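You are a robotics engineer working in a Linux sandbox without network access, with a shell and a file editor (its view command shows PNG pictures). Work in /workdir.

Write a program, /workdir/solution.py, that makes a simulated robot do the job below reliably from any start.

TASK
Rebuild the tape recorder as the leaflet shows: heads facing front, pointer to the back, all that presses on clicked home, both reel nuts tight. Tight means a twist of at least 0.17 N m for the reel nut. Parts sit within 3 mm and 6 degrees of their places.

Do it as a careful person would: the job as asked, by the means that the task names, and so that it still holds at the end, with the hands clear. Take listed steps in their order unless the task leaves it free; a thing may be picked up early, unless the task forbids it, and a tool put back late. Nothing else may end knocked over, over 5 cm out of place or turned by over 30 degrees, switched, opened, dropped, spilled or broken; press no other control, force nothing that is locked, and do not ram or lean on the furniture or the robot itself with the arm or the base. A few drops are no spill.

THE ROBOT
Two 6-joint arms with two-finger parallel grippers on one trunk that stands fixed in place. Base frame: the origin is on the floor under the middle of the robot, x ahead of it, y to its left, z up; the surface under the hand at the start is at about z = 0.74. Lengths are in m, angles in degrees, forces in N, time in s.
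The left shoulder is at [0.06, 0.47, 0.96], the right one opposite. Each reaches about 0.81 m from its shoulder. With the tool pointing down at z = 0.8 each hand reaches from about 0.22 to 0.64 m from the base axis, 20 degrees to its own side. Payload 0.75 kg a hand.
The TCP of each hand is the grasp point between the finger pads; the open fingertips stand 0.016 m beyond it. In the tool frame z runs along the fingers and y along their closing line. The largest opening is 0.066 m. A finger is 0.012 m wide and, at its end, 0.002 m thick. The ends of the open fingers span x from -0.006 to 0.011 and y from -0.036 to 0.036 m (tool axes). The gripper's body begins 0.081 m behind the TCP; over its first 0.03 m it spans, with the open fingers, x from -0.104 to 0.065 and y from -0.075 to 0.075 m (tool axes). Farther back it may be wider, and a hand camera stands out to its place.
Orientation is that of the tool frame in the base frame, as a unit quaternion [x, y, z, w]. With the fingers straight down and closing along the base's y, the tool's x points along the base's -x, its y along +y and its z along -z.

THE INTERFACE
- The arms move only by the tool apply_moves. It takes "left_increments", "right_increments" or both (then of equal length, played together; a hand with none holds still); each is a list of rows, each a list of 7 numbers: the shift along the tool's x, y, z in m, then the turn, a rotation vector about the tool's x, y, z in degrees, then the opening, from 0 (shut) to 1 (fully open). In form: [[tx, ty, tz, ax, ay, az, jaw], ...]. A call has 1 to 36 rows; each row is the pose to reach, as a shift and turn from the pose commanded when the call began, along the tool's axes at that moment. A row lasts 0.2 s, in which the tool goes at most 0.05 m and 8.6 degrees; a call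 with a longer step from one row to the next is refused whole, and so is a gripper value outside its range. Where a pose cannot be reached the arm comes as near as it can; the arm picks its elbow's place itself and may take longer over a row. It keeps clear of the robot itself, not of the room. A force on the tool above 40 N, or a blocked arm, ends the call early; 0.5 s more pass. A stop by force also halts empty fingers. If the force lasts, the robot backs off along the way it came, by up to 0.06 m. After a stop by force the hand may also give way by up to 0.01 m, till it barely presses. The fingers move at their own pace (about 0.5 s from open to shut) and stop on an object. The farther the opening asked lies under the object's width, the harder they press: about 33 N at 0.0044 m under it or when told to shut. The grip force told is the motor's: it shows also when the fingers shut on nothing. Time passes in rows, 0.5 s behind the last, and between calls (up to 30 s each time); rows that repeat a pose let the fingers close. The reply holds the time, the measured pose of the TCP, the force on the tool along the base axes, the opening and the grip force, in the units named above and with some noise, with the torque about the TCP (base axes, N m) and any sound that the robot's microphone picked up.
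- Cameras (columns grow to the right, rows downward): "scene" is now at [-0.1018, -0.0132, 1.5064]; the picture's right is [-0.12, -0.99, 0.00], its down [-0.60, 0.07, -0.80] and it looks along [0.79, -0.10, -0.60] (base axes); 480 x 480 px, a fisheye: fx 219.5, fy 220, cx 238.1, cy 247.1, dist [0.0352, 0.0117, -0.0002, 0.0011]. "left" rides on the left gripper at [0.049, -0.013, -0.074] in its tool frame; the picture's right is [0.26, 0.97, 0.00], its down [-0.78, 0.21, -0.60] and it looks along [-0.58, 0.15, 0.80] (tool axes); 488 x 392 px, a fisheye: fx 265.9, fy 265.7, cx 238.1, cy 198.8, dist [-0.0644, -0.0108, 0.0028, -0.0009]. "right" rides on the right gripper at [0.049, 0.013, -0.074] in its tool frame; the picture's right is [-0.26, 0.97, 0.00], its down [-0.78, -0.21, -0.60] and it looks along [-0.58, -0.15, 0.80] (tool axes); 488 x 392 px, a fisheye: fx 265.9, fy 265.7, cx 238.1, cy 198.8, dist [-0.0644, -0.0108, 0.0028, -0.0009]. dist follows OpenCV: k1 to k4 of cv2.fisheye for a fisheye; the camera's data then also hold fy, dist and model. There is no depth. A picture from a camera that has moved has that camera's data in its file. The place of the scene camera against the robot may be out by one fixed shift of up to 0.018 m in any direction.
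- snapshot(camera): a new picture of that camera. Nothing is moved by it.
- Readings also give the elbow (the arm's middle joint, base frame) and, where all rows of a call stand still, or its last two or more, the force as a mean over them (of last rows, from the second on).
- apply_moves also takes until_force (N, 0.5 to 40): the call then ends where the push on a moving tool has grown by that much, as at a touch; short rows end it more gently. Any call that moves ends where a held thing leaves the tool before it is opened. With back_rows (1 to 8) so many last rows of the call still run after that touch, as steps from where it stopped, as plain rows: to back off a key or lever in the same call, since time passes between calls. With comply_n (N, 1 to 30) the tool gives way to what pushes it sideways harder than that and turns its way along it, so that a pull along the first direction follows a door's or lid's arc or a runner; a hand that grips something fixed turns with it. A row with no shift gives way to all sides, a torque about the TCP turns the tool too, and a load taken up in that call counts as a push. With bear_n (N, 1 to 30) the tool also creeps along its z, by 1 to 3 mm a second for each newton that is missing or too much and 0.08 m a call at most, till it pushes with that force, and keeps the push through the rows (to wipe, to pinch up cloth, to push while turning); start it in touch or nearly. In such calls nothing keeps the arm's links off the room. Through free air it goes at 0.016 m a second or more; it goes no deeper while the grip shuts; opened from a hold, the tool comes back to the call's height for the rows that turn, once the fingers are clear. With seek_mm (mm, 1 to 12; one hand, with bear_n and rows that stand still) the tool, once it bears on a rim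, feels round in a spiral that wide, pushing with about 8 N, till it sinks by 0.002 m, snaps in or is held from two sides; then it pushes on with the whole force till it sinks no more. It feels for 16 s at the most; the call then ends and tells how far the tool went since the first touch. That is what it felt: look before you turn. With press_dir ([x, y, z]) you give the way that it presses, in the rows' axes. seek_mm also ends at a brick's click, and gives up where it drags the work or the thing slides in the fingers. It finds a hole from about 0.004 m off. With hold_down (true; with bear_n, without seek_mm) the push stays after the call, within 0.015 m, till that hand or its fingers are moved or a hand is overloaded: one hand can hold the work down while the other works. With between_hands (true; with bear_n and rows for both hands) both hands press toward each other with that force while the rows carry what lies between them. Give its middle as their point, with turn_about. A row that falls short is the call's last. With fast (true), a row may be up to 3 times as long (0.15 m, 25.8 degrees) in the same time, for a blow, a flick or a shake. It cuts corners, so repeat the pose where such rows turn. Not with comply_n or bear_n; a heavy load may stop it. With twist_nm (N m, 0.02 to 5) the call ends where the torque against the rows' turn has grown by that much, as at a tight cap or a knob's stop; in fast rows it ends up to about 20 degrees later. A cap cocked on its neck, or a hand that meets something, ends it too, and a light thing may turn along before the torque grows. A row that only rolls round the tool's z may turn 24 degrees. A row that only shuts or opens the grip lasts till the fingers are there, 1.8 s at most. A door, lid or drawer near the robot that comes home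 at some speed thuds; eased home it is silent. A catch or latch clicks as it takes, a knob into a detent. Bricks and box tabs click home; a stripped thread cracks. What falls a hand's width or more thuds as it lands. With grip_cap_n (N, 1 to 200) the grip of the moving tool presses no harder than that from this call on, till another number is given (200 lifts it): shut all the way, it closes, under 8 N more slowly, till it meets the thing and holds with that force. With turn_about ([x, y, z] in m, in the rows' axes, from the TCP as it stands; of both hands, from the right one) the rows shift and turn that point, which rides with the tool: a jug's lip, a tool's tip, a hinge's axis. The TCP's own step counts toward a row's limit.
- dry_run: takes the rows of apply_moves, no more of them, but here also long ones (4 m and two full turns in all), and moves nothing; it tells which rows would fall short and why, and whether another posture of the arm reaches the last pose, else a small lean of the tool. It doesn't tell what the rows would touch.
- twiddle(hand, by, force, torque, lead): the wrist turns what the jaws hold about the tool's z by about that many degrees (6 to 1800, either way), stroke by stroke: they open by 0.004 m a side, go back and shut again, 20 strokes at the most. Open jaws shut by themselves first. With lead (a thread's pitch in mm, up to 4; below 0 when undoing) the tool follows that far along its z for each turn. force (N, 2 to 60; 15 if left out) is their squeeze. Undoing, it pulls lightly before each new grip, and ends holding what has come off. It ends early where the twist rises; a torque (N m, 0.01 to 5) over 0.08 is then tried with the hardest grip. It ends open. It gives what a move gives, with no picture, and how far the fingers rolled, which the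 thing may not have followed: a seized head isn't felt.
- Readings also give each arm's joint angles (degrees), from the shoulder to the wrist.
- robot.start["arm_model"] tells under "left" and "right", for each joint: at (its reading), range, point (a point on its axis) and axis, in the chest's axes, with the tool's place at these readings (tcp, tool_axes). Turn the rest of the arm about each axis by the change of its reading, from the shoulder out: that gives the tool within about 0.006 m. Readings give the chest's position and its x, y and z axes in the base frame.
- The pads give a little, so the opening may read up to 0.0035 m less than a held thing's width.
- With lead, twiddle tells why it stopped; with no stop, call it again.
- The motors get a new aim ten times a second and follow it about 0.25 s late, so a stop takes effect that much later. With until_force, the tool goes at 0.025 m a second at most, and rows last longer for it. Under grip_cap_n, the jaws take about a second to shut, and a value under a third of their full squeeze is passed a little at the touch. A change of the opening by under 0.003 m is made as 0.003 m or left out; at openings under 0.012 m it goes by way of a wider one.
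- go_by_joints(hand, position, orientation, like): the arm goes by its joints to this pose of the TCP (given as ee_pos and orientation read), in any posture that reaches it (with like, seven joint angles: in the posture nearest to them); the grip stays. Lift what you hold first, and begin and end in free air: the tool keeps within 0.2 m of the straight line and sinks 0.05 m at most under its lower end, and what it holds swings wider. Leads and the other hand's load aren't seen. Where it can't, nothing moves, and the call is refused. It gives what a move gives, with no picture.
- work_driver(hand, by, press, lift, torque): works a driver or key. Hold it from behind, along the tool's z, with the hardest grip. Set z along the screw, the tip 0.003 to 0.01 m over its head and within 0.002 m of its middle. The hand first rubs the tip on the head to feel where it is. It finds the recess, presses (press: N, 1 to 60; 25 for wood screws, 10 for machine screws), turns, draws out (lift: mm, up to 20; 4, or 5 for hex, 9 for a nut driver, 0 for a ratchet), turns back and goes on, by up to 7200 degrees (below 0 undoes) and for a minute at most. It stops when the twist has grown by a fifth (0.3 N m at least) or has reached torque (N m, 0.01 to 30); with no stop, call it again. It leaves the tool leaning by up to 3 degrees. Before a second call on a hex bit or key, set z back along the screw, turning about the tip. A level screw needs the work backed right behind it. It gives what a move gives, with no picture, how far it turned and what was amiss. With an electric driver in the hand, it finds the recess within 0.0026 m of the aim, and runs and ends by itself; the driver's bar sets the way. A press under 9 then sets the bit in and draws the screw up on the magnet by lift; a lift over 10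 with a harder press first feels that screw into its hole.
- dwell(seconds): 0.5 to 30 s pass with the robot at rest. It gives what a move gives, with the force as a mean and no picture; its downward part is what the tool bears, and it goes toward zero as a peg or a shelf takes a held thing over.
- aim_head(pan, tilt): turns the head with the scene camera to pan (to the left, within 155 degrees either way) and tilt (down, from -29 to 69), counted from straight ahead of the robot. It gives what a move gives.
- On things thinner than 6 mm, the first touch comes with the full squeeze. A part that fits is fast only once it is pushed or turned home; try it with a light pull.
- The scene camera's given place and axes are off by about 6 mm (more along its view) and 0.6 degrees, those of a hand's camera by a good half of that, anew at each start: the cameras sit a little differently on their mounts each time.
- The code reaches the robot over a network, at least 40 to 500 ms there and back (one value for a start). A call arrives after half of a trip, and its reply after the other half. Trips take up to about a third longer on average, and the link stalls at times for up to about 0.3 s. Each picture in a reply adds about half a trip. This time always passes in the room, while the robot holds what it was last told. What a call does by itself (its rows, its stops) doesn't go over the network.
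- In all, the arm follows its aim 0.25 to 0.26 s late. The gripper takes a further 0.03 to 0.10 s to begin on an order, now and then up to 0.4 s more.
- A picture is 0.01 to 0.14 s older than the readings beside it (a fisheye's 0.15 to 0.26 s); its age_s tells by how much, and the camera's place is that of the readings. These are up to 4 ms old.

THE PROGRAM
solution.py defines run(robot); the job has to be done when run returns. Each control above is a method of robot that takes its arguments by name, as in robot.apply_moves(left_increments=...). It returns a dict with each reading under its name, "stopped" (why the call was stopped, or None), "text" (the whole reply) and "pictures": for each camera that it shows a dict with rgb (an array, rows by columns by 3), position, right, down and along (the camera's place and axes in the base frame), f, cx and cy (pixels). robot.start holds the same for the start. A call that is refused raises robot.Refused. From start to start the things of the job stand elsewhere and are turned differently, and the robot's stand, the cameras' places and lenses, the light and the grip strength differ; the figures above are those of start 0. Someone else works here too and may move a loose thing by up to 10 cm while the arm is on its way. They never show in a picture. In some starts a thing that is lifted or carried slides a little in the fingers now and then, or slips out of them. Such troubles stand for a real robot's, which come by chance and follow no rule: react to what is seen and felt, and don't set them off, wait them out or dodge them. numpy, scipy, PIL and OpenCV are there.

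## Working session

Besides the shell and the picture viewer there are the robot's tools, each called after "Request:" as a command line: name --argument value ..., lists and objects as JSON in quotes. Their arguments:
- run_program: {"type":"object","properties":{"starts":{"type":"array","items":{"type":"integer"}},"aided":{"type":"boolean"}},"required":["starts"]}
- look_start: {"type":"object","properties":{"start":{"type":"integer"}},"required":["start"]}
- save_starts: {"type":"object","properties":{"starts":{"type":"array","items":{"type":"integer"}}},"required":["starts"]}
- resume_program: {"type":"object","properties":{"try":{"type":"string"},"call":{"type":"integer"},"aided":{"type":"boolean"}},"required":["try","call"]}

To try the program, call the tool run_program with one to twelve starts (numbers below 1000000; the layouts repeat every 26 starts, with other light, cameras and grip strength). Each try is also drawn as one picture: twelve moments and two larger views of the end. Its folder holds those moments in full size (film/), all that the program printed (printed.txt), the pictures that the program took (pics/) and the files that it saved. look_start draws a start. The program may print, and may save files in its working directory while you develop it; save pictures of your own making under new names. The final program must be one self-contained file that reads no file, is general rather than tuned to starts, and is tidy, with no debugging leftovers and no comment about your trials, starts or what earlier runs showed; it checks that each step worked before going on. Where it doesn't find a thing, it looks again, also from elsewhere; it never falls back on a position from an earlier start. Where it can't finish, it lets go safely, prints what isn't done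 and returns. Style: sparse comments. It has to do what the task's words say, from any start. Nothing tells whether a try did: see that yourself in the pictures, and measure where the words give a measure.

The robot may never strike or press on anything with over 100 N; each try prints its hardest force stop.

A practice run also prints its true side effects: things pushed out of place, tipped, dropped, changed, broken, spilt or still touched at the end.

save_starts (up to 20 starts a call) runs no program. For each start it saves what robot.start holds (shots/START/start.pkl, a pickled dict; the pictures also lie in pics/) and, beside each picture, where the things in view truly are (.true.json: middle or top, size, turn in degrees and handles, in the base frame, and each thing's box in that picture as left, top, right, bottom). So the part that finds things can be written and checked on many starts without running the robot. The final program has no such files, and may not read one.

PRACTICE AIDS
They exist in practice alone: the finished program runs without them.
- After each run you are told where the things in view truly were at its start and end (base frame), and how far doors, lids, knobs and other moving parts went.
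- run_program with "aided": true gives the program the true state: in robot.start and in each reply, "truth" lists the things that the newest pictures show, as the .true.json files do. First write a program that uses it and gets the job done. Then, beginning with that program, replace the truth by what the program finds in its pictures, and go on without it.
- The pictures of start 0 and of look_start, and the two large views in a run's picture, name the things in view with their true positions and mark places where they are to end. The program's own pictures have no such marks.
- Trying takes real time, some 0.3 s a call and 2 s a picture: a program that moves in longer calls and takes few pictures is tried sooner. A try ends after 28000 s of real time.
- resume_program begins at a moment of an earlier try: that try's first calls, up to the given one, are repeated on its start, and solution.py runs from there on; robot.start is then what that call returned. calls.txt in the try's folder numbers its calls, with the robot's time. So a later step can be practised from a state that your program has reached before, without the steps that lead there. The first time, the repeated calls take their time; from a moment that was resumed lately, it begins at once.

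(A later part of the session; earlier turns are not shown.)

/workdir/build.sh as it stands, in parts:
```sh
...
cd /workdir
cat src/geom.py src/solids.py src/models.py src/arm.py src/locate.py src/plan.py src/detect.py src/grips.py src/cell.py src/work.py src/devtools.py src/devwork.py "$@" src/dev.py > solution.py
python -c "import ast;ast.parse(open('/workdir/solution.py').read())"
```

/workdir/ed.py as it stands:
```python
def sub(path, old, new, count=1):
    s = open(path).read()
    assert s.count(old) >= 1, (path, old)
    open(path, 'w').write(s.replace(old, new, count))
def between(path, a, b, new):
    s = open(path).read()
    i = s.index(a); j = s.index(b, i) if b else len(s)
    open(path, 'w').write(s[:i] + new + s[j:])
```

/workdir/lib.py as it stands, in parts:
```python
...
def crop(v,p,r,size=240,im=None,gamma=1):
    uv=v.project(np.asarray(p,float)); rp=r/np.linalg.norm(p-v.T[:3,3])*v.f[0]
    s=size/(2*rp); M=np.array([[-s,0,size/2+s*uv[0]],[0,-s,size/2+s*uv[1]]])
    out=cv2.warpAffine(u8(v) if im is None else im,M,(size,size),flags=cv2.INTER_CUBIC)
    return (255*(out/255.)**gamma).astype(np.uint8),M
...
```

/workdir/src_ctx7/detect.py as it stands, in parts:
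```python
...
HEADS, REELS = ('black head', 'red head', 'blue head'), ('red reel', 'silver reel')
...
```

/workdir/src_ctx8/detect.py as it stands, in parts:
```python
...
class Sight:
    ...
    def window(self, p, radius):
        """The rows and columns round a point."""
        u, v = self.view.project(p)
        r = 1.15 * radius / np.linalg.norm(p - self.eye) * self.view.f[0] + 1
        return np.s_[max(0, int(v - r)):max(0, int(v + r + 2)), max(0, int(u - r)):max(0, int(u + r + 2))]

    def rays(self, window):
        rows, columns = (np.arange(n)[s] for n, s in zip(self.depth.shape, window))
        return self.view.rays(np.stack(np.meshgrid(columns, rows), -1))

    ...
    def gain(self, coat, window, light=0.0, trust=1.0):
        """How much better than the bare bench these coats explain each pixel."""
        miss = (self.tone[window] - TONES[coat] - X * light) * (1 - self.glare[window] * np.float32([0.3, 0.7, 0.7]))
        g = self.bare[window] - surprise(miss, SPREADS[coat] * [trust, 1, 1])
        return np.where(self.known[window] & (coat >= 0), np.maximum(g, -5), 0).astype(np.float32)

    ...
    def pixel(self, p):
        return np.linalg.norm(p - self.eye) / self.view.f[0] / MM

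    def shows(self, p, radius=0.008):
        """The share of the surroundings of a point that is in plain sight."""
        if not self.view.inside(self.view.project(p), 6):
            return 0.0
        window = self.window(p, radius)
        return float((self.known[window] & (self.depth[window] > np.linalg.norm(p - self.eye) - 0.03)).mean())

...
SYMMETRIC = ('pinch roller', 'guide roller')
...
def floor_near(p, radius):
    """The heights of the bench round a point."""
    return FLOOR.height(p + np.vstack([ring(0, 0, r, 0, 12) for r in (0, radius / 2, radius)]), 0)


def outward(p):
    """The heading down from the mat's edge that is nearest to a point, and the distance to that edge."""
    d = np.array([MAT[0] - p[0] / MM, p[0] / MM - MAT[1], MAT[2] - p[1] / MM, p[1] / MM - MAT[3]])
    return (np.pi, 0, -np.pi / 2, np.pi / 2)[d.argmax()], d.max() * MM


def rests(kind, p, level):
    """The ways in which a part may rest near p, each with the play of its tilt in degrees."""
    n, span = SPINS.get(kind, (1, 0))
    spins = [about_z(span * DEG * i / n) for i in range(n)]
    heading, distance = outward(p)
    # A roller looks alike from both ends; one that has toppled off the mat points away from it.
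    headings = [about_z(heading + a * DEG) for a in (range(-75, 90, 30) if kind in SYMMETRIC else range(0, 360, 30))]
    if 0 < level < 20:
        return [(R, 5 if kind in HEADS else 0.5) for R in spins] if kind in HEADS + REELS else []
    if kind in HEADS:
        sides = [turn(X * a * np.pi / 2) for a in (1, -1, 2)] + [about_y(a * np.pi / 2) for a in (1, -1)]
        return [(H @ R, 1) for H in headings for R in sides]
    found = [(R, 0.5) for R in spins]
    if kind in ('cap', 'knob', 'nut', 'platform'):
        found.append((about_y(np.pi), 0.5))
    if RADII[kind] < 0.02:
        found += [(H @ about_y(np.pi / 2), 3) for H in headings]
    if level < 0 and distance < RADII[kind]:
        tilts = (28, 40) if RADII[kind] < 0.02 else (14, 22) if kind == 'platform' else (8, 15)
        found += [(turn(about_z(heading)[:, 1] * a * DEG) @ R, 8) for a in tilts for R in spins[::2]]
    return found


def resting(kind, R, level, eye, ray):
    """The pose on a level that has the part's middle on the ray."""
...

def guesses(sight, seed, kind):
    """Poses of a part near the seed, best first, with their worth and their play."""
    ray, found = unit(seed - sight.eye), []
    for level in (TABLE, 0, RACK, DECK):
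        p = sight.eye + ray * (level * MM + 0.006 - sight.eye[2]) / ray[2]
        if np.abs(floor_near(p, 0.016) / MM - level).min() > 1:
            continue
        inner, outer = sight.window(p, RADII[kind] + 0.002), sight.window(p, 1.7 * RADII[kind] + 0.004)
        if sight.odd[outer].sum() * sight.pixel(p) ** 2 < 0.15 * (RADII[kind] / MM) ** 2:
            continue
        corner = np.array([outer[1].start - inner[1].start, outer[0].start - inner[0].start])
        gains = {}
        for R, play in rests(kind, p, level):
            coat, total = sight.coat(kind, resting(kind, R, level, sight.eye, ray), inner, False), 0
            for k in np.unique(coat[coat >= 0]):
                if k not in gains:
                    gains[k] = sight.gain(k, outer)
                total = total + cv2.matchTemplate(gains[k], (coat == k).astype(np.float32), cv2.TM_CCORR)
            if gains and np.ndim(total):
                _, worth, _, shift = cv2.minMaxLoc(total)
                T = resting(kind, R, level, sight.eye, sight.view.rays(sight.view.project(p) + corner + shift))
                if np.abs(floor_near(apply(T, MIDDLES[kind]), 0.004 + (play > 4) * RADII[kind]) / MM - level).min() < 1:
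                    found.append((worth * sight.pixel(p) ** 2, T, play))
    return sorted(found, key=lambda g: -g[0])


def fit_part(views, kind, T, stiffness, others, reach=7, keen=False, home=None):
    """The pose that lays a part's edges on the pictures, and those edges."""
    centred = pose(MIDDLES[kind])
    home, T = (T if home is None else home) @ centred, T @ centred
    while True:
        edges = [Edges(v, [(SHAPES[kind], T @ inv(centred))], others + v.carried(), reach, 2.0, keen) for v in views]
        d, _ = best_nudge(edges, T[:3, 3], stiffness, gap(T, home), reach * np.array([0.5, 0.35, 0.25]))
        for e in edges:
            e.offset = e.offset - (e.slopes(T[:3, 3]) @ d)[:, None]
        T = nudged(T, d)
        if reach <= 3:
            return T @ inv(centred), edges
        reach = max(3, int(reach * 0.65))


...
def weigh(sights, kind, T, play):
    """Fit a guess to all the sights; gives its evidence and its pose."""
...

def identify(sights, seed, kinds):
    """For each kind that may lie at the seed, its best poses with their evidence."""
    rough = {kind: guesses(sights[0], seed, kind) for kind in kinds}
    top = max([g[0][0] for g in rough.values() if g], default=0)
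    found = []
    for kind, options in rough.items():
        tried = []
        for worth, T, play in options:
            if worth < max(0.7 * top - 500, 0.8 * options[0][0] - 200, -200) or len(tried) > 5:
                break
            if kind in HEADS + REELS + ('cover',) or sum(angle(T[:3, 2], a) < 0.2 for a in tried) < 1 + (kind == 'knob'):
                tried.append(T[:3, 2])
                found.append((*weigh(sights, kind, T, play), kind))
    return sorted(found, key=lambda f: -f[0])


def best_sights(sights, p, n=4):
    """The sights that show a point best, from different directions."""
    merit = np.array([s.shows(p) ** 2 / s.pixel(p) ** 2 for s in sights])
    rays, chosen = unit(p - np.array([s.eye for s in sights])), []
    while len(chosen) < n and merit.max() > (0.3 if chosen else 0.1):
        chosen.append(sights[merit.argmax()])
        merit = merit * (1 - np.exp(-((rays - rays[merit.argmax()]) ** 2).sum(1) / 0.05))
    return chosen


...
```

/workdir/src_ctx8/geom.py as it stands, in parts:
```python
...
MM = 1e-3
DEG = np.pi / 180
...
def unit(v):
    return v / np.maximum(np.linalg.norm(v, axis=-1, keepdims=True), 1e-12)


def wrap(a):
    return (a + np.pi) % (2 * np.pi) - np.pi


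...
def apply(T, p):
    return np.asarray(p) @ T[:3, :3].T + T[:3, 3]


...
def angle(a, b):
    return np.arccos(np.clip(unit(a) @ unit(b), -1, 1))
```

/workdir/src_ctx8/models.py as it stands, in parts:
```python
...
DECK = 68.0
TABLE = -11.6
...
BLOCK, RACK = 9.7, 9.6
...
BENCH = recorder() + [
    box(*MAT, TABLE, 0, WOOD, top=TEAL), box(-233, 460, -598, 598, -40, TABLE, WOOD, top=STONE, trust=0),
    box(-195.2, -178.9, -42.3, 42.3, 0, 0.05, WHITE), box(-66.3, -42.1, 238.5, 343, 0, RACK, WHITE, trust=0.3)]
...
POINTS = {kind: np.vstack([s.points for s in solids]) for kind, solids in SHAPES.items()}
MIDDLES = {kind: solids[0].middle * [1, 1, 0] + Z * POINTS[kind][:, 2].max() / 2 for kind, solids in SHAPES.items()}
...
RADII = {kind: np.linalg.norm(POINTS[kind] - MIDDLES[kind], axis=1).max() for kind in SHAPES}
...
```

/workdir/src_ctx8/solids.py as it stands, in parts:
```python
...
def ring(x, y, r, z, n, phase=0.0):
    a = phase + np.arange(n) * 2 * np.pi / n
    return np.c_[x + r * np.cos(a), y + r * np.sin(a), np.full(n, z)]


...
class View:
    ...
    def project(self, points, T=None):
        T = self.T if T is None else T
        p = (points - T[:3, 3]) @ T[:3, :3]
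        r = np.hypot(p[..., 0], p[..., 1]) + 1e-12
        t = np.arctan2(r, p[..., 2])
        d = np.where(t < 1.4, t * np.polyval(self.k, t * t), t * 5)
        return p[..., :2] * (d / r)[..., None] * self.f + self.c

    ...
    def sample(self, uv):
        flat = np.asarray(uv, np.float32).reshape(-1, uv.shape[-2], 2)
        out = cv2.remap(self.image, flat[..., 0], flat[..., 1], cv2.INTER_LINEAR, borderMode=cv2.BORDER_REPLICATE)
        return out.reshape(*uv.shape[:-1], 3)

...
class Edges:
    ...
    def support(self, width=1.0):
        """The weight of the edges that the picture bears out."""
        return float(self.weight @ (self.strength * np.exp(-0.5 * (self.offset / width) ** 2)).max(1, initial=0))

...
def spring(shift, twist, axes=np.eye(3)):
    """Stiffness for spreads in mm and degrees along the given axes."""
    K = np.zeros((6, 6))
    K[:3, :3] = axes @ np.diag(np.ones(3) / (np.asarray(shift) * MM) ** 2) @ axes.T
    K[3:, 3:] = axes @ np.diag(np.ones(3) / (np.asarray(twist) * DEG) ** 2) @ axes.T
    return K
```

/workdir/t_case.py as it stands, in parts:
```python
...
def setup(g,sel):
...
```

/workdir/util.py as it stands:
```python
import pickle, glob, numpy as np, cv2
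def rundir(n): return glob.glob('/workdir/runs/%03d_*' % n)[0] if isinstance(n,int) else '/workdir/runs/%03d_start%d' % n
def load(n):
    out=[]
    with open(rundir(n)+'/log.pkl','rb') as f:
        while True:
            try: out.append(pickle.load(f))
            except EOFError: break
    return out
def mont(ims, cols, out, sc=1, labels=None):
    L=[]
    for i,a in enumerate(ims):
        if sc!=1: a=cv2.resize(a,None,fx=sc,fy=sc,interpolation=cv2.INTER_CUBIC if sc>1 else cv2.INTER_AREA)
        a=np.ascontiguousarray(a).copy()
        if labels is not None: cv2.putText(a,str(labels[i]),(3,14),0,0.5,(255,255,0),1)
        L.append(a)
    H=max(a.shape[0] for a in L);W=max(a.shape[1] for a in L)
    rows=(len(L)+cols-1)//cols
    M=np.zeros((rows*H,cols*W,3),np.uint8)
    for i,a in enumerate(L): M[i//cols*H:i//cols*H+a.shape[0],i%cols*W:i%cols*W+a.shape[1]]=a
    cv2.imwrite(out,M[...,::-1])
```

```bash
cd /workdir && cat > t_show.py <<'E'
import sys
from t_case import *
ims=[];lab=[]
for name in sys.argv[1:]:
    g=pickle.load(open('cases/%s.pkl'%name,'rb'))
    sights,kinds=setup(g,slice(0,4))
    r=max(.022,RADII[g['kind']]*1.6)
    for s in sights:
        ims.append(crop(s.view,g['c'],r,170)[0]); lab.append('%s:%d'%(name[3:6],s.view.n))
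        im=np.stack([s.odd*255,s.known*120,np.clip((s.bare+9)*25,0,255)],-1).astype(np.uint8)
        ims.append(crop(s.view,g['c'],r,170,im)[0]); lab.append('')
    while len(ims)%8: ims.append(ims[-1]*0); lab.append('')
mont(ims,8,'v/a.png',labels=lab)
E
python t_show.py 14_121_37 14_131_346 14_138_824 14_149_409 14_117_254 14_144_220; sed -n 1,200p runs/014_start121/out.txt | grep -n -E "black head" | cut -c1-170 | head; grep -E "platform" runs/014_start149/out.txt | grep -v peck | cut -c1-150 | head -20
```

```text
38:      found 1425 lead 0.49 black head at [-41.8 289.5  15.4] yaw -6 tilt 7
53:===== black head
63:      found 1171 lead 0.91 black head at [-41.5 290.6  13.9] yaw -5 tilt 5 TRUE off [-1.  -0.6  0.8] yaw -6 tilt 8
72:      found 1232 lead 0.79 black head at [-41.4 290.3  13.7] yaw -3 tilt 5 TRUE off [-1.1 -0.3  1. ] yaw -6 tilt 8
81:      found 1169 lead 0.88 black head at [-41.5 290.5  13.8] yaw -5 tilt 4 TRUE off [-1.  -0.5  0.9] yaw -6 tilt 8
90:      found 1300 lead 0.66 black head at [-41.9 290.5  13.9] yaw -6 tilt 9 TRUE off [-0.6 -0.5  0.8] yaw -6 tilt 8
99:      found 1099 lead 0.93 black head at [-41.5 290.6  13.6] yaw -5 tilt 5 TRUE off [-1.  -0.6  1.1] yaw -6 tilt 8
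104:      found 1140 lead 0.33 black head at [-41.9 290.8  14.6] yaw -7 tilt 7 TRUE off [-0.6 -0.8  0.1] yaw -6 tilt 8
105:   plan black head cost 0.3 left SEAT w 15 [-39 291  21] hd -6 lean -6 -> [-50  38  88] hd 0 lean +0 
108:      sighted 0.64 [-0.3  0.   0.1  1.1  1.  -0.3] black head at [-42.2 290.8  14.7] yaw -7 tilt 8 TRUE off [-0.3 -0.8 -0. ] yaw -6 tilt 8
      found 11129 lead 1.00 platform at [-168.6 -424.7   -5.4] yaw -1 tilt 0 TRUE off [-0.9 -0.3  0.1] yaw -86 tilt 0
      found 11591 lead 1.00 platform at [ 75.1 204.8   6.2] yaw 2 tilt 0 TRUE off [ 0.4 -0.8 -0.5] yaw 0 tilt 0
===== platform
      found 17185 lead 1.00 platform at [ 75.1 204.1   6.2] yaw 0 tilt 0 TRUE off [ 0.4 -0.1 -0.5] yaw 0 tilt 0
   plan platform cost 0.7 left SEAT w 52 [ 75 204   7] hd -48 lean +15 -> [52 68 76] hd -45 lean +14 
      sighted 0.71 [-0.6  1.4  0.4 -0.  -0.  -0. ] platform at [ 74.6 205.5   6.6] yaw 0 tilt 0 TRUE off [ 0.9 -1.5 -0.9] yaw 0 tilt 0
      over platform at [ 50.   66.6 121.3] yaw 3 tilt 0 TRUE off [ 1.5 -0.6 -0.6] yaw 3 tilt 1
      on post [ 77.3  75.1  68.8 -64.9   8.2   7.3] [-1.3  1.1  2.  -0.5  0.8 -0. ] platform at [51.  69.1 77.5] yaw 3 tilt 1 TRUE off [ 1.5 -1.1 -1.8
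436 t797 l MOUNTED platform clicked False F [ 9. -9. -2.] open 65.8 
===== platform
      found 831 lead 1.11 platform at [52.4 67.3 74.2] yaw -1 tilt 0 TRUE off [0.1 0.7 1.5] yaw 2 tilt 0
      found 11046 lead 1.00 platform at [-167.6 -426.4   -5.4] yaw -1 tilt 0 TRUE off [-1.9  1.4  0.1] yaw -86 tilt 0
      found 7631 lead 1.00 platform at [-169.6 -425.5   -5.4] yaw 4 tilt 0 TRUE off [0.1 0.5 0.1] yaw -86 tilt 0
   plan platform cost 0.3 right SEAT w 52 [-170 -425   -5] hd 48 lean -10 -> [ 52 -68  76] hd 180 lean -10 
      sighted 0.80 [ 1.2 -1.6  0.1  0.  -0.   0. ] platform at [-168.5 -427.    -5.3] yaw 4 tilt 0 TRUE off [-1.  2.  0.] yaw -86 tilt 0
      over platform at [ 50.1 -69.9 122.8] yaw 135 tilt 1 TRUE off [-0.6  2.9  0.9] yaw 46 tilt 1
      on post [86.8 84.9 62.8 43.8 32.8 27.1] [-0.4 -0.2 -0.   0.2  0.5  0. ] platform at [ 51.8 -68.2  75.4] yaw 135 tilt 1 TRUE off [0.7 0.2 0.3] ya
527 t1025 r MOUNTED platform clicked False F [ 0.  0. -4.] open 65.8 
```

View /workdir/v/a.png

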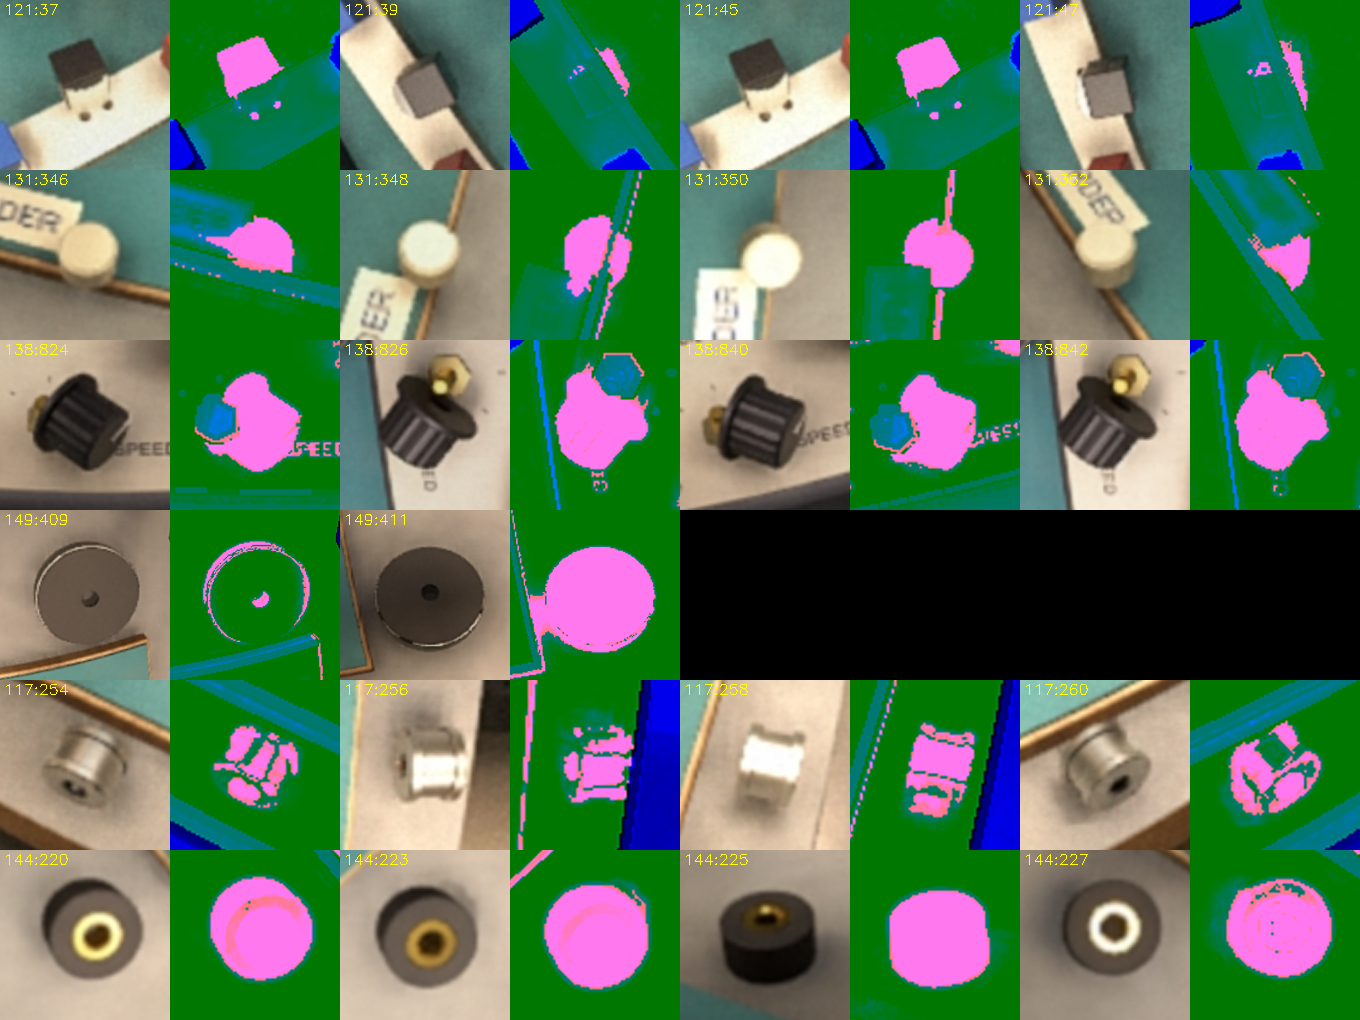

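```bash
cd /workdir && cat > /tmp/e.py <<'E'
from ed import *
P='src/detect.py'
between(P,'def guesses(sight, seed, kind):','def fit_part(','''def guesses(sight, seed, kind):
    """For each level and way of resting, the best pose of a part near the seed, with its worth and its play."""
    ray, found = unit(seed - sight.eye), {}
    for level in (TABLE, 0, RACK, DECK):
        p = sight.eye + ray * (level * MM + 0.006 - sight.eye[2]) / ray[2]
        if np.abs(floor_near(p, 0.016) / MM - level).min() > 1 or not sight.shows(p):
            continue
        inner, outer = sight.window(p, RADII[kind] + 0.002), sight.window(p, 1.7 * RADII[kind] + 0.004)
        if sight.odd[outer].sum() * sight.pixel(p) ** 2 < 0.15 * (RADII[kind] / MM) ** 2:
            continue
        corner = np.array([outer[1].start - inner[1].start, outer[0].start - inner[0].start])
        gains = {}
        for way, (R, play) in enumerate(rests(kind, seed, level)):
            coat, total = sight.coat(kind, resting(kind, R, level, sight.eye, ray), inner, False), 0
            for k in np.unique(coat[coat >= 0]):
                if k not in gains:
                    gains[k] = sight.gain(k, outer)
                total = total + cv2.matchTemplate(gains[k], (coat == k).astype(np.float32), cv2.TM_CCORR)
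            if gains and np.ndim(total):
                _, worth, _, shift = cv2.minMaxLoc(total)
                T = resting(kind, R, level, sight.eye, sight.view.rays(sight.view.project(p) + corner + shift))
                if np.abs(floor_near(apply(T, MIDDLES[kind]), 0.004 + (play > 4) * RADII[kind]) / MM - level).min() < 1:
                    found[level, way] = worth * sight.pixel(p) ** 2, T, play
    return found


''')
between(P,'def identify(sights, seed, kinds):','def best_sights(','''def identify(sights, seed, kinds):
    """For each kind that may lie at the seed, its best poses with their evidence."""
    rough = {}
    for kind in kinds:
        each = [guesses(sight, seed, kind) for sight in sights[:2]]
        ways = [[g[way] for g in each if way in g] for way in sorted(set().union(*each))]
        rough[kind] = sorted(((np.mean([g[0] for g in way]), *max(way, key=lambda g: g[0])[1:]) for way in ways), key=lambda g: -g[0])
    top = max([g[0][0] for g in rough.values() if g], default=0)
    found = []
    for kind, options in rough.items():
        tried = []
        for worth, T, play in options:
            if worth < max(0.6 * top - 600, 0.7 * options[0][0] - 400, -200) or len(tried) > 15:
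                break
            alike = sum(angle(T[:3, 2], B[:3, 2]) < 0.2 and abs(T[2, 3] - B[2, 3]) < 0.004 for B in tried)
            if kind in HEADS + REELS + ('cover',) or alike < 1 + (kind == 'knob'):
                tried.append(T)
                found.append((*weigh(sights, kind, T, play), kind))
    return sorted(found, key=lambda f: -f[0])


''')
sub(P,'''[(R, 5 if kind in HEADS else 0.5) for R in spins]''','''[(R, 5 if kind in HEADS else 0.5) for R in spins]''')
E
cat ed.py; python /tmp/e.py; time OMP_NUM_THREADS=1 timeout 570 python t_case.py hard > /tmp/h1.txt; cut -c1-4 /tmp/h1.txt | sort | uniq -c; grep -v ^ok /tmp/h1.txt | cut -c1-230
```

```text
def sub(path, old, new, count=1):
    s = open(path).read()
    assert s.count(old) >= 1, (path, old)
    open(path, 'w').write(s.replace(old, new, count))
def between(path, a, b, new):
    s = open(path).read()
    i = s.index(a); j = s.index(b, i) if b else len(s)
    open(path, 'w').write(s[:i] + new + s[j:])
     11 BAD 
     71 ok  
     14 weak
BAD 14_106_267[0, 2] cap [-208   -3   -4] t86 y81: lead 0.10 err [ 0.6  0.2 -2.3] | cap 1038 t0 z-7 h0 | cap 931 t90 z-4 h180 | cap 928 t90 z-4 h175 | cap 862 t90 z-4 h-8 2s
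weak14_106_330[0, 2] cap [-208   -3   -4] t86 y81: lead 0.02 err [-0.6 -0.1  0.1] | cap 1064 t90 z-4 h176 | cap 1039 t0 z-7 h1 | cap 1030 t90 z-4 h174 | cap 980 t90 z-4 h-5 2s
weak14_106_330[2, 4] cap [-208   -3   -4] t86 y81: lead 0.03 err [-0.6  0.4  0.1] | cap 958 t90 z-4 h-5 | cap 947 t90 z-4 h-6 | cap 933 t90 z-4 h175 | cap 921 t90 z-4 h174 3s
weak14_115_449[0, 2] cap [-157 -138    7] t90 y0: lead 0.01 err [-1.  -0.5  0.7] | cap 1161 t90 z7 h90 | cap 1146 t90 z7 h85 | cap 1144 t90 z7 h-95 | cap 1144 t90 z7 h-90 1s
weak14_115_449[2, 4] cap [-157 -138    7] t90 y0: lead 0.04 err [-1.2 -0.1  0.7] | cap 1297 t90 z7 h88 | cap 1276 t90 z7 h89 | cap 1243 t90 z7 h-90 | cap 1232 t90 z7 h86 1s
weak14_115_563[0, 2] cap [-117  321    7] t86 y-30: lead 0.01 err [-0.5  0.5  0.7] | cap 1222 t90 z7 h-119 | cap 1216 t90 z7 h-117 | cap 1208 t90 z7 h-120 | cap 1205 t90 z7 h61 1s
weak14_115_563[2, 4] cap [-117  321    7] t86 y-30: lead 0.01 err [-0.6  1.1  0.7] | cap 1049 t90 z7 h-126 | cap 1040 t90 z7 h-120 | cap 1037 t90 z7 h55 | cap 1026 t90 z7 h61 1s
weak14_117_192[0, 2] pinch roller [ 167 -204   -4] t0 y170: lead 0.05 err [-1.3  0.8 -0.4] | pinch roller 2406 t0 z-5 h6 | knob 2297 t180 z-3 h179 | nut 1953 t0 z-5 h-3 | nut 1651 t180 z-5 h177 2s
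BAD 14_117_254[0, 2] guide roller [-217  -70   -1] t90 y-89: lead 0.14 err [-0.2  0.4 -2.9] | cap 699 t90 z-4 h-176 | cap 677 t90 z-4 h-171 | guide roller 604 t90 z-2 h-179 | guide roller 589 t90 z-2 h179 2s
BAD 14_121_234[0, 2] guide roller [-208 -279   -1] t90 y90: lead 0.10 err [ 0.5 -0.6 -2.9] | cap 362 t90 z-4 h-177 | guide roller 326 t90 z-2 h180 | guide roller 305 t90 z-2 h179 | cap 211 t90 z-4 h-158 2s
BAD 14_121_234[4, 6] guide roller [-208 -279   -1] t90 y90: lead 0.04 err [ 0.3 -0.7 -0.5] | guide roller 322 t90 z-2 h180 | guide roller 309 t90 z-2 h-180 | cap 308 t90 z-4 h-175 | cap 241 t90 z-4 h-165 2s
BAD 14_121_37[0, 2] black head [-42 290  15] t8 y-96: lead -0.82 err [ 6.4 -1.7 -4.9] | guide roller -63 t90 z10 h126 | guide roller -115 t90 z10 h82 | guide roller -123 t90 z10 h96 | guide roller -197 t90 z10 h172 4s
BAD 14_121_37[4, 6] black head [-42 290  15] t8 y-96: lead -49.26 err [ 5.3 -2.2 -4.9] | guide roller -2 t90 z10 h126 | guide roller -107 t90 z10 h101 | guide roller -160 t90 z10 h2 | guide roller -167 t90 z10 h76 4s
weak14_121_457[0, 2] knob [-197  345    9] t0 y167: lead 0.10 err [0.7 1.1 0. ] | knob 3146 t0 z9 h-103 | knob 3139 t0 z9 h-104 | knob 2832 t180 z-3 h-178 | knob 2471 t27 z12 h-161 3s
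BAD 14_131_184[0, 2] cover [-190  244    7] t0 y-88: lead 1.00 err [  0.7   0.8 -10.7] | cover 27877 t0 z-4 h2 | cover 27840 t0 z-4 h2 | cover 27228 t0 z8 h2 | cover 27228 t0 z8 h2 11s
BAD 14_131_346[0, 2] cap [-195  -48    5] t0 y-29: lead 0.28 err [ 0.7 -1.4  1.7] | cap 1157 t13 z6 h-3 | cap 1112 t0 z5 h-1 | cap 970 t27 z8 h-165 | cap 832 t180 z5 h179 2s
weak14_133_351[0, 2] cap [-224 -345   -6] t180 y-134: lead 0.09 err [-0.2 -0.6 -0.3] | cap 1016 t180 z-7 h178 | cap 921 t0 z-7 h-2 | cap 541 t90 z-4 h81 | cap 488 t90 z-4 h-98 2s
weak14_142_393[0, 2] cap [-119 -329    7] t86 y-1: lead 0.06 err [-1.  -1.7  0.7] | cap 1268 t90 z7 h83 | cap 1197 t90 z7 h90 | cap 1186 t90 z7 h-98 | cap 1176 t0 z5 h0 2s
weak14_142_393[2, 4] cap [-119 -329    7] t86 y-1: lead 0.05 err [-0.4 -0.4  0.7] | cap 1260 t90 z7 h-92 | cap 1253 t90 z7 h-87 | cap 1250 t90 z7 h-95 | cap 1195 t90 z7 h90 1s
weak14_142_504[0, 2] cap [ -98 -298    7] t86 y-180: lead 0.03 err [-1.3  0.6  0.7] | cap 1240 t90 z7 h-88 | cap 1201 t90 z7 h92 | cap 1186 t90 z7 h-100 | cap 1167 t0 z5 h0 1s
BAD 14_142_504[2, 4] cap [ -98 -298    7] t86 y-180: lead 0.06 err [-1.3 -0.5 -1.7] | cap 1237 t0 z5 h2 | cap 1168 t90 z7 h89 | cap 1130 t90 z7 h76 | cap 1119 t90 z7 h-91 1s
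BAD 14_142_504[4, 6] cap [ -98 -298    7] t86 y-180: lead 0.07 err [-1.4 -0.4 -1.7] | cap 1183 t0 z5 h-1 | cap 1105 t90 z7 h-84 | cap 1081 t90 z7 h-163 | cap 1081 t90 z7 h1 1s
weak14_144_135[0, 2] blue head [-163   98    8] t90 y-48: lead 0.09 err [-0.5  0.7 -0. ] | blue head 1947 t90 z8 h-151 | blue head 1944 t90 z8 h-151 | blue head 1904 t90 z8 h-150 | blue head 1767 t90 z9 h-152 6s
weak14_144_220[0, 2] pinch roller [ 167 -285   -4] t0 y15: lead 0.05 err [-1.6 -0.3 -0.4] | pinch roller 2516 t0 z-5 h6 | knob 2393 t180 z-3 h-176 | nut 2201 t0 z-5 h2 | nut 1211 t180 z-5 h-178 2s
BAD 14_144_220[2, 4] pinch roller [ 167 -285   -4] t0 y15: lead 0.04 err [-2.2 -0.8  1.4] | knob 2418 t180 z-3 h179 | pinch roller 2324 t0 z-5 h10 | nut 1843 t0 z-5 h-1 | nut 1389 t90 z1 h-150 3s
real	2m34.878s
user	5m4.986s
sys	0m0.769s
```

```bash
cd /workdir && cat > t_feat.py <<'E'
import sys
import t_case
from t_case import *
import lib
REC=[]
def hole(view,T,kind='cap'):
    out=[]
    for z,nz in ((0,-1),(POINTS[kind][:,2].max()/MM,1)):
        c=apply(T,Z*z*MM); cos=unit(view.T[:3,3]-c)@T[:3,2]*nz
        pts=apply(T,np.stack([ring(0,0,r,z,12) for r in (0.8,2,4.3,5.2)])*MM)
        l=np.log(view.sample(view.project(pts)).mean(-1)+10)
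        out.append((cos,np.median(l[2:].max(0)-l[:2].min(0))))
    return out
def weigh(sights, kind, T, play):
    stiffness = spring((3, 3, 0.2 + 0.2 * play), (play, play, 10))
    views, guess = [s.view for s in sights], T
    if RADII[kind] > 0.04:
        T, _ = fit_part(views, kind, T, stiffness / 4, [(BENCH, np.eye(4))], 18)
    T1, e1 = fit_part(views, kind, T, stiffness, [(BENCH, np.eye(4))])
    T2, e2 = fit_part(views, kind, T1, stiffness, [(BENCH, np.eye(4))], 4, True, T)
    f=dict(kind=kind,guess=guess,play=play,T1=T1,T2=T2,px=[s.pixel(T[:3,3]) for s in sights],
       w1=[s.worth(kind,T1) for s in sights],w2=[s.worth(kind,T2) for s in sights],
       e1=[(e.support(.8),e.weight.sum()) for e in e1],e2=[(e.support(.8),e.weight.sum()) for e in e2],
       hole=[hole(v,T2,kind) for v in views])
    REC.append(f)
    return np.mean(f['w1']),T1
lib.weigh=weigh
def one(job):
    f,sel=job
    g=pickle.load(open(f,'rb')); REC.clear()
    sights,kinds=setup(g,sel); p=g['c']+[.001,-.001,0]
    identify(best_sights(sights,p),p,kinds)
    return f[6:-4]+str([sel.start,sel.stop]),g['kind'],g['c'],g['truth'],list(REC)
if __name__=='__main__':
    jobs=[]
    for f in sorted(glob.glob('cases/*.pkl')):
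        g=pickle.load(open(f,'rb'))
        hard=g['truth']['tilt']>5 or g['c'][2]<0 or outward(g['c'])[1]>-.012
        if RADII[g['kind']]<.025 and (hard or hash(f)%3==0):
            jobs+=[(f,slice(i,i+2)) for i in range(0,min(len(g['views']),6)-1,2)]
    with Pool(2) as P: R=P.map(one,jobs,1)
    pickle.dump(R,open('feat.pkl','wb')); print(len(R))
E
time PYTHONHASHSEED=1 OMP_NUM_THREADS=1 timeout 570 python t_feat.py
cat > t_feat2.py <<'E'
from lib import *
R=pickle.load(open('feat.pkl','rb'))
def right(f,kind,c,t,key):
    T=f[key]; P=POINTS[f['kind']]; cc=apply(f['guess'],(P.min(0)+P.max(0))/2); cc[:2]=apply(T,(P.min(0)+P.max(0))/2)[:2]
    tilt=angle(T[:3,2],Z)/DEG; dt=abs(tilt-t['tilt'])
    if kind in SYMMETRIC: dt=min(dt,abs(180-tilt-t['tilt']))
    if f['kind']!=kind or dt>15 or np.linalg.norm(cc-c)>.005: return False
    if 60<t['tilt']<120 and kind not in HEADS:
        h=np.arctan2(T[1,2],T[0,2])/DEG
        return abs(wrap(2*(h-t['yaw']-90)*DEG))<40*DEG
    return True
def margins(score,key='T1',show=0):
    out=[]
    for name,kind,c,t,fs in R:
        a=[score(f) for f in fs if right(f,kind,c,t,key)]
        b=[(score(f),f) for f in fs if not right(f,kind,c,t,key) and not (f['kind']==kind and kind in HEADS)]
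        if not a:
            if show: print('none',name)
            continue
        sb,fb=max(b,key=lambda x:x[0]) if b else (0,None)
        out.append((1-sb/max(a),max(a),name,kind,fb and '%s t%.0f p%s'%(fb['kind'],angle(fb[key][:3,2],Z)/DEG,fb['play'])))
    out.sort(key=lambda o:o[0])
    for o in out[:show]: print('%.2f %.0f %s %s vs %s'%o)
    m=np.array([o[0] for o in out]); return 'neg %d <.1 %d min %.2f 10%% %.2f minev %.0f'%((m<0).sum(),(m<.1).sum(),m.min(),np.percentile(m,10),min(o[1] for o in out))
def L(f,k,b): return np.mean([(s-b*w)*3*px for (s,w),px in zip(f[k],f['px'])])
if __name__=='__main__':
  print('old',margins(lambda f:np.mean(f['w1'])+15*L(f,'e1',.45),show=12))
  for a in (15,30,60,120):
    for b in (.2,.35,.5):
        print(a,b,'keen',margins(lambda f:(np.mean(f['w2'])+a*L(f,'e2',b))*(.9 if f['play']>6 else 1),'T2'),'| both',margins(lambda f:(np.mean(f['w2'])+a/2*(L(f,'e2',b)+L(f,'e1',b)))*(.9 if f['play']>6 else 1),'T2'))
E
python t_feat2.py
```

```text
119
none 14_121_37[0, 2]
none 14_121_37[4, 6]
-0.62 1787 14_138_824[0, 2] knob vs knob t86 p3
-0.59 1901 14_138_824[2, 4] knob vs knob t86 p3
-0.50 2015 14_138_824[4, 6] knob vs knob t86 p3
-0.16 605 14_117_254[0, 2] guide roller vs cap t90 p3
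-0.12 931 14_106_267[0, 2] cap vs cap t0 p0.5
-0.11 326 14_121_234[0, 2] guide roller vs cap t93 p3
-0.07 1105 14_142_504[4, 6] cap vs cap t0 p0.5
-0.06 1167 14_142_504[2, 4] cap vs cap t0 p0.5
-0.05 1111 14_131_346[0, 2] cap vs cap t13 p8
-0.04 2323 14_144_220[2, 4] pinch roller vs knob t180 p0.5
-0.02 1503 14_142_343[0, 2] cap vs cap t2 p8
0.02 1555 14_138_275[0, 2] cap vs cap t12 p8
old neg 11 <.1 21 min -0.62 10% 0.02 minev 322
15 0.2 keen neg 5 <.1 18 min -0.63 10% 0.09 minev 621 | both neg 5 <.1 22 min -0.59 10% 0.08 minev 605
15 0.35 keen neg 4 <.1 16 min -0.68 10% 0.09 minev 442 | both neg 5 <.1 17 min -0.63 10% 0.08 minev 433
15 0.5 keen neg 4 <.1 13 min -0.75 10% 0.10 minev 253 | both neg 6 <.1 16 min -0.69 10% 0.08 minev 256
30 0.2 keen neg 6 <.1 10 min -0.90 10% 0.11 minev 772 | both neg 5 <.1 13 min -0.81 10% 0.10 minev 799
30 0.35 keen neg 5 <.1 10 min -1.11 10% 0.13 minev 499 | both neg 5 <.1 12 min -1.02 10% 0.10 minev 489
30 0.5 keen neg 5 <.1 10 min -1.55 10% 0.13 minev 143 | both neg 5 <.1 11 min -1.42 10% 0.10 minev 145
60 0.2 keen neg 6 <.1 10 min -1.35 10% 0.13 minev 1022 | both neg 6 <.1 12 min -1.15 10% 0.10 minev 1076
60 0.35 keen neg 5 <.1 10 min -2.18 10% 0.12 minev 476 | both neg 7 <.1 12 min -1.93 10% 0.10 minev 541
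60 0.5 keen neg 11 <.1 13 min -13.95 10% 0.07 minev -77 | both neg 9 <.1 14 min -7.13 10% 0.07 minev -87
120 0.2 keen neg 6 <.1 11 min -1.99 10% 0.12 minev 1521 | both neg 5 <.1 11 min -1.60 10% 0.12 minev 1630
120 0.35 keen neg 7 <.1 9 min -6.05 10% 0.12 minev 430 | both neg 6 <.1 12 min -4.40 10% 0.15 minev 559
120 0.5 keen neg 8 <.1 10 min -2.22 10% 0.25 minev -1411 | both neg 6 <.1 11 min -1.66 10% 0.28 minev -1139
real	2m28.959s
user	4m53.320s
sys	0m0.483s
```

```bash
cd /workdir && cat > /tmp/a.py <<'E'
from t_feat2 import *
sc=lambda f:(np.mean(f['w2'])+35*L(f,'e2',.3))*(.88 if f['play']>6 else 1)
print(margins(sc,'T2',16))
for name,kind,c,t,fs in R:
    if kind in('cap','knob') and t['tilt']>60 or name.startswith('14_117_254'):
        f=max(fs,key=sc); T=f['T2']
        print(name,kind,'t%.0f y%.0f'%(t['tilt'],t['yaw']),'best',f['kind'],'%.0f t%.0f h%.0f'%(sc(f),angle(T[:3,2],Z)/DEG,np.arctan2(T[1,2],T[0,2])/DEG),'share',[round(s/w,2) for s,w in f['e2']],'hole',[('B' if h[0][0]>0 else 'T','%.2f'%max(h)[0],'%.2f'%max(h)[1]) for h in f['hole']] if kind=='cap' else '')
print([ (round(max(h)[0],2),round(max(h)[1],2)) for name,kind,c,t,fs in R if kind=='cap' and t['tilt']<10 for h in max(fs,key=sc)['hole']])
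E
python /tmp/a.py | cut -c1-1500 | sed "s/np.float64//g; s/np.float32//g"
```

```text
none 14_121_37[0, 2]
none 14_121_37[4, 6]
-1.15 1849 14_138_824[0, 2] knob vs knob t87 p3
-1.05 1975 14_138_824[2, 4] knob vs knob t86 p3
-0.97 2077 14_138_824[4, 6] knob vs knob t87 p3
-0.08 853 14_117_254[0, 2] guide roller vs cap t98 p3
-0.03 3074 14_144_220[0, 2] pinch roller vs knob t179 p0.5
0.02 3473 14_144_220[2, 4] pinch roller vs knob t180 p0.5
0.04 1622 14_142_504[4, 6] cap vs cap t101 p3
0.06 3905 14_115_230[0, 2] pinch roller vs knob t179 p0.5
0.09 1008 14_117_254[2, 4] guide roller vs nut t92 p3
0.10 2392 14_142_343[0, 2] cap vs cap t1 p8
0.10 4396 14_121_457[0, 2] knob vs knob t180 p0.5
0.13 1839 14_131_346[0, 2] cap vs cap t2 p8
0.14 2480 14_138_275[0, 2] cap vs cap t6 p8
0.16 2734 14_110_301[0, 2] cap vs cap t180 p0.5
0.17 2525 14_144_309[0, 2] cap vs cap t180 p0.5
0.17 2563 14_117_288[0, 2] cap vs cap t180 p0.5
neg 5 <.1 10 min -1.15 10% 0.14 minev 602
14_104_327[0, 2] knob t90 y87 best knob 3328 t89 h177 share [(0.51), (0.59)] hole 
14_104_349[0, 2] knob t90 y-30 best knob 4087 t90 h60 share [(0.72), (0.58)] hole 
14_106_267[0, 2] cap t86 y81 best cap 1659 t90 h-2 share [(0.43), (0.61)] hole [('B', '0.37', '0.02'), ('B', '0.02', '-0.01')]
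14_106_330[0, 2] cap t86 y81 best cap 1738 t90 h175 share [(0.59), (0.54)] hole [('T', '0.19', '0.09'), ('T', '0.32', '0.03')]
14_106_330[2, 4] cap t86 y81 best cap 1538 t92 h-7 share [(0.56), (0.59)] hole [('T', '0.19', '0.03'), ('T', '0.31', '0.48')]
14_106_361[0, 2] knob t86 y-99 best knob 3750 t86 h175 share [(0.56), (0.64)] hole 
14_106_383[0, 2] knob t90 y149 best knob 3713 t90 h59 share [(0.67), (0.58)] hole 
14_110_379[0, 2] knob t90 y1 best knob 3621 t89 h91 share [(0.46), (0.38)] hole 
14_115_449[0, 2] cap t90 y0 best cap 1791 t92 h-91 share [(0.55), (0.53)] hole [('T', '0.26', '0.13'), ('B', '0.22', '0.16')]
14_115_449[2, 4] cap t90 y0 best cap 1952 t92 h87 share [(0.48), (0.67)] hole [('B', '0.34', '0.12'), ('T', '0.50', '0.19')]
14_115_539[0, 2] cap t180 y-112 best cap 3172 t180 h10 share [(0.79), (0.84)] hole [('B', '0.92', '0.72'), ('B', '0.92', '0.90')]
14_115_563[0, 2] cap t86 y-30 best cap 1928 t86 h-118 share [(0.61), (0.55)] hole [('B', '0.32', '0.56'), ('T', '0.26', '0.10')]
14_115_563[2, 4] cap t86 y-30 best cap 1488 t88 h-124 share [(0.35), (0.6)] hole [('T', '0.12', '0.02'), ('B', '0.05', '-0.03')]
14_117_254[0, 2] guide roller t90 y-89 best cap 920 t98 h8 share [(0.41), (0.39)] hole 
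14_117_254[2, 4] guide roller t90 y-89 best guide roller 1008 t91 h-178 share [(0.48), (0.33)] hole 
14_131_377[0, 2] knob t90 y50 best knob 3337 t90 h141 share [(0.53), (0.64)] hole 
14_131_397[0, 2] knob t90 y-30 best knob 4257 t90 h60 share [(0.75), (0.57)] hole 
14_133_351[0, 2] cap t180 y-134 best cap 1752 t180 h140 share [(0.46), (0.63)] hole [('B', '0.97', '0.12'), ('B', '0.91', '0.80')]
14_133_351[2, 4] cap t180 y-134 best cap 2165 t180 h47 share [(0.62), (0.62)] hole [('B', '0.80', '1.31'), ('B', '0.91', '0.42')]
14_138_824[0, 2] knob t86 y-129 best knob 3972 t87 h-129 share [(0.69), (0.48)] hole 
14_138_824[2, 4] knob t86 y-129 best knob 4053 t86 h-129 share [(0.67), (0.49)] hole 
14_138_824[4, 6] knob t86 y-129 best knob 4092 t87 h-129 share [(0.7), (0.48)] hole 
14_142_370[0, 2] cap t180 y9 best cap 2513 t180 h93 share [(0.71), (0.67)] hole [('B', '0.96', '0.36'), ('B', '0.92', '0.47')]
14_142_393[0, 2] cap t86 y-1 best cap 1644 t86 h90 share [(0.55), (0.44)] hole [('B', '0.27', '0.18'), ('T', '0.09', '-0.02')]
14_142_393[2, 4] cap t86 y-1 best cap 1681 t94 h-92 share [(0.47), (0.51)] hole [('B', '0.39', '0.17'), ('T', '0.36', '0.54')]
14_142_482[0, 2] cap t180 y-153 best cap 2825 t180 h2 share [(0.72), (0.74)] hole [('B', '0.92', '0.41'), ('B', '0.90', '0.60')]
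14_142_504[0, 2] cap t86 y-180 best cap 1841 t94 h84 share [(0.48), (0.62)] hole [('B', '0.41', '0.02'), ('B', '0.02', '-0.03')]
14_142_504[2, 4] cap t86 y-180 best cap 1786 t91 h88 share [(0.51), (0.56)] hole [('B', '0.13', '0.01'), ('T', '0.37', '0.07')]
14_142_504[4, 6] cap t86 y-180 best cap 1622 t89 h89 share [(0.51), (0.42)] hole [('B', '0.08', '-0.01'), ('B', '0.25', '0.08')]
[((0.93), (0.0)), ((0.92), (-0.0)), ((0.91), (-0.0)), ((0.91), (0.0)), ((0.91), (-0.0)), ((0.81), (0.01)), ((0.91), (0.01)), ((0.92), (0.01)), ((0.92), (-0.0)), ((0.91), (0.0)), ((0.89), (0.0)), ((0.91), (0.0)), ((0.91), (0.0)), ((0.91), (0.0)), ((0.91), (0.0)), ((0.9), (0.0)), ((0.91), (0.0)), ((0.81), (-0.0)), ((0.91), (-0.0)), ((0.91), (0.01)), ((0.91), (0.01)), ((0.91), (0.0)), ((0.92), (0.0)), ((0.82), (0.0)), ((0.91), (0.0)), ((0.91), (0.0)), ((0.91), (0.0)), ((0.91), (0.0)), ((0.92), (-0.0)), ((0.77), (0.0)), ((0.91), (0.0)), ((0.89), (-0.0)), ((0.9), (0.0)), ((0.91), (0.0)), ((0.81), (0.01)), ((0.9), (0.0))]
```

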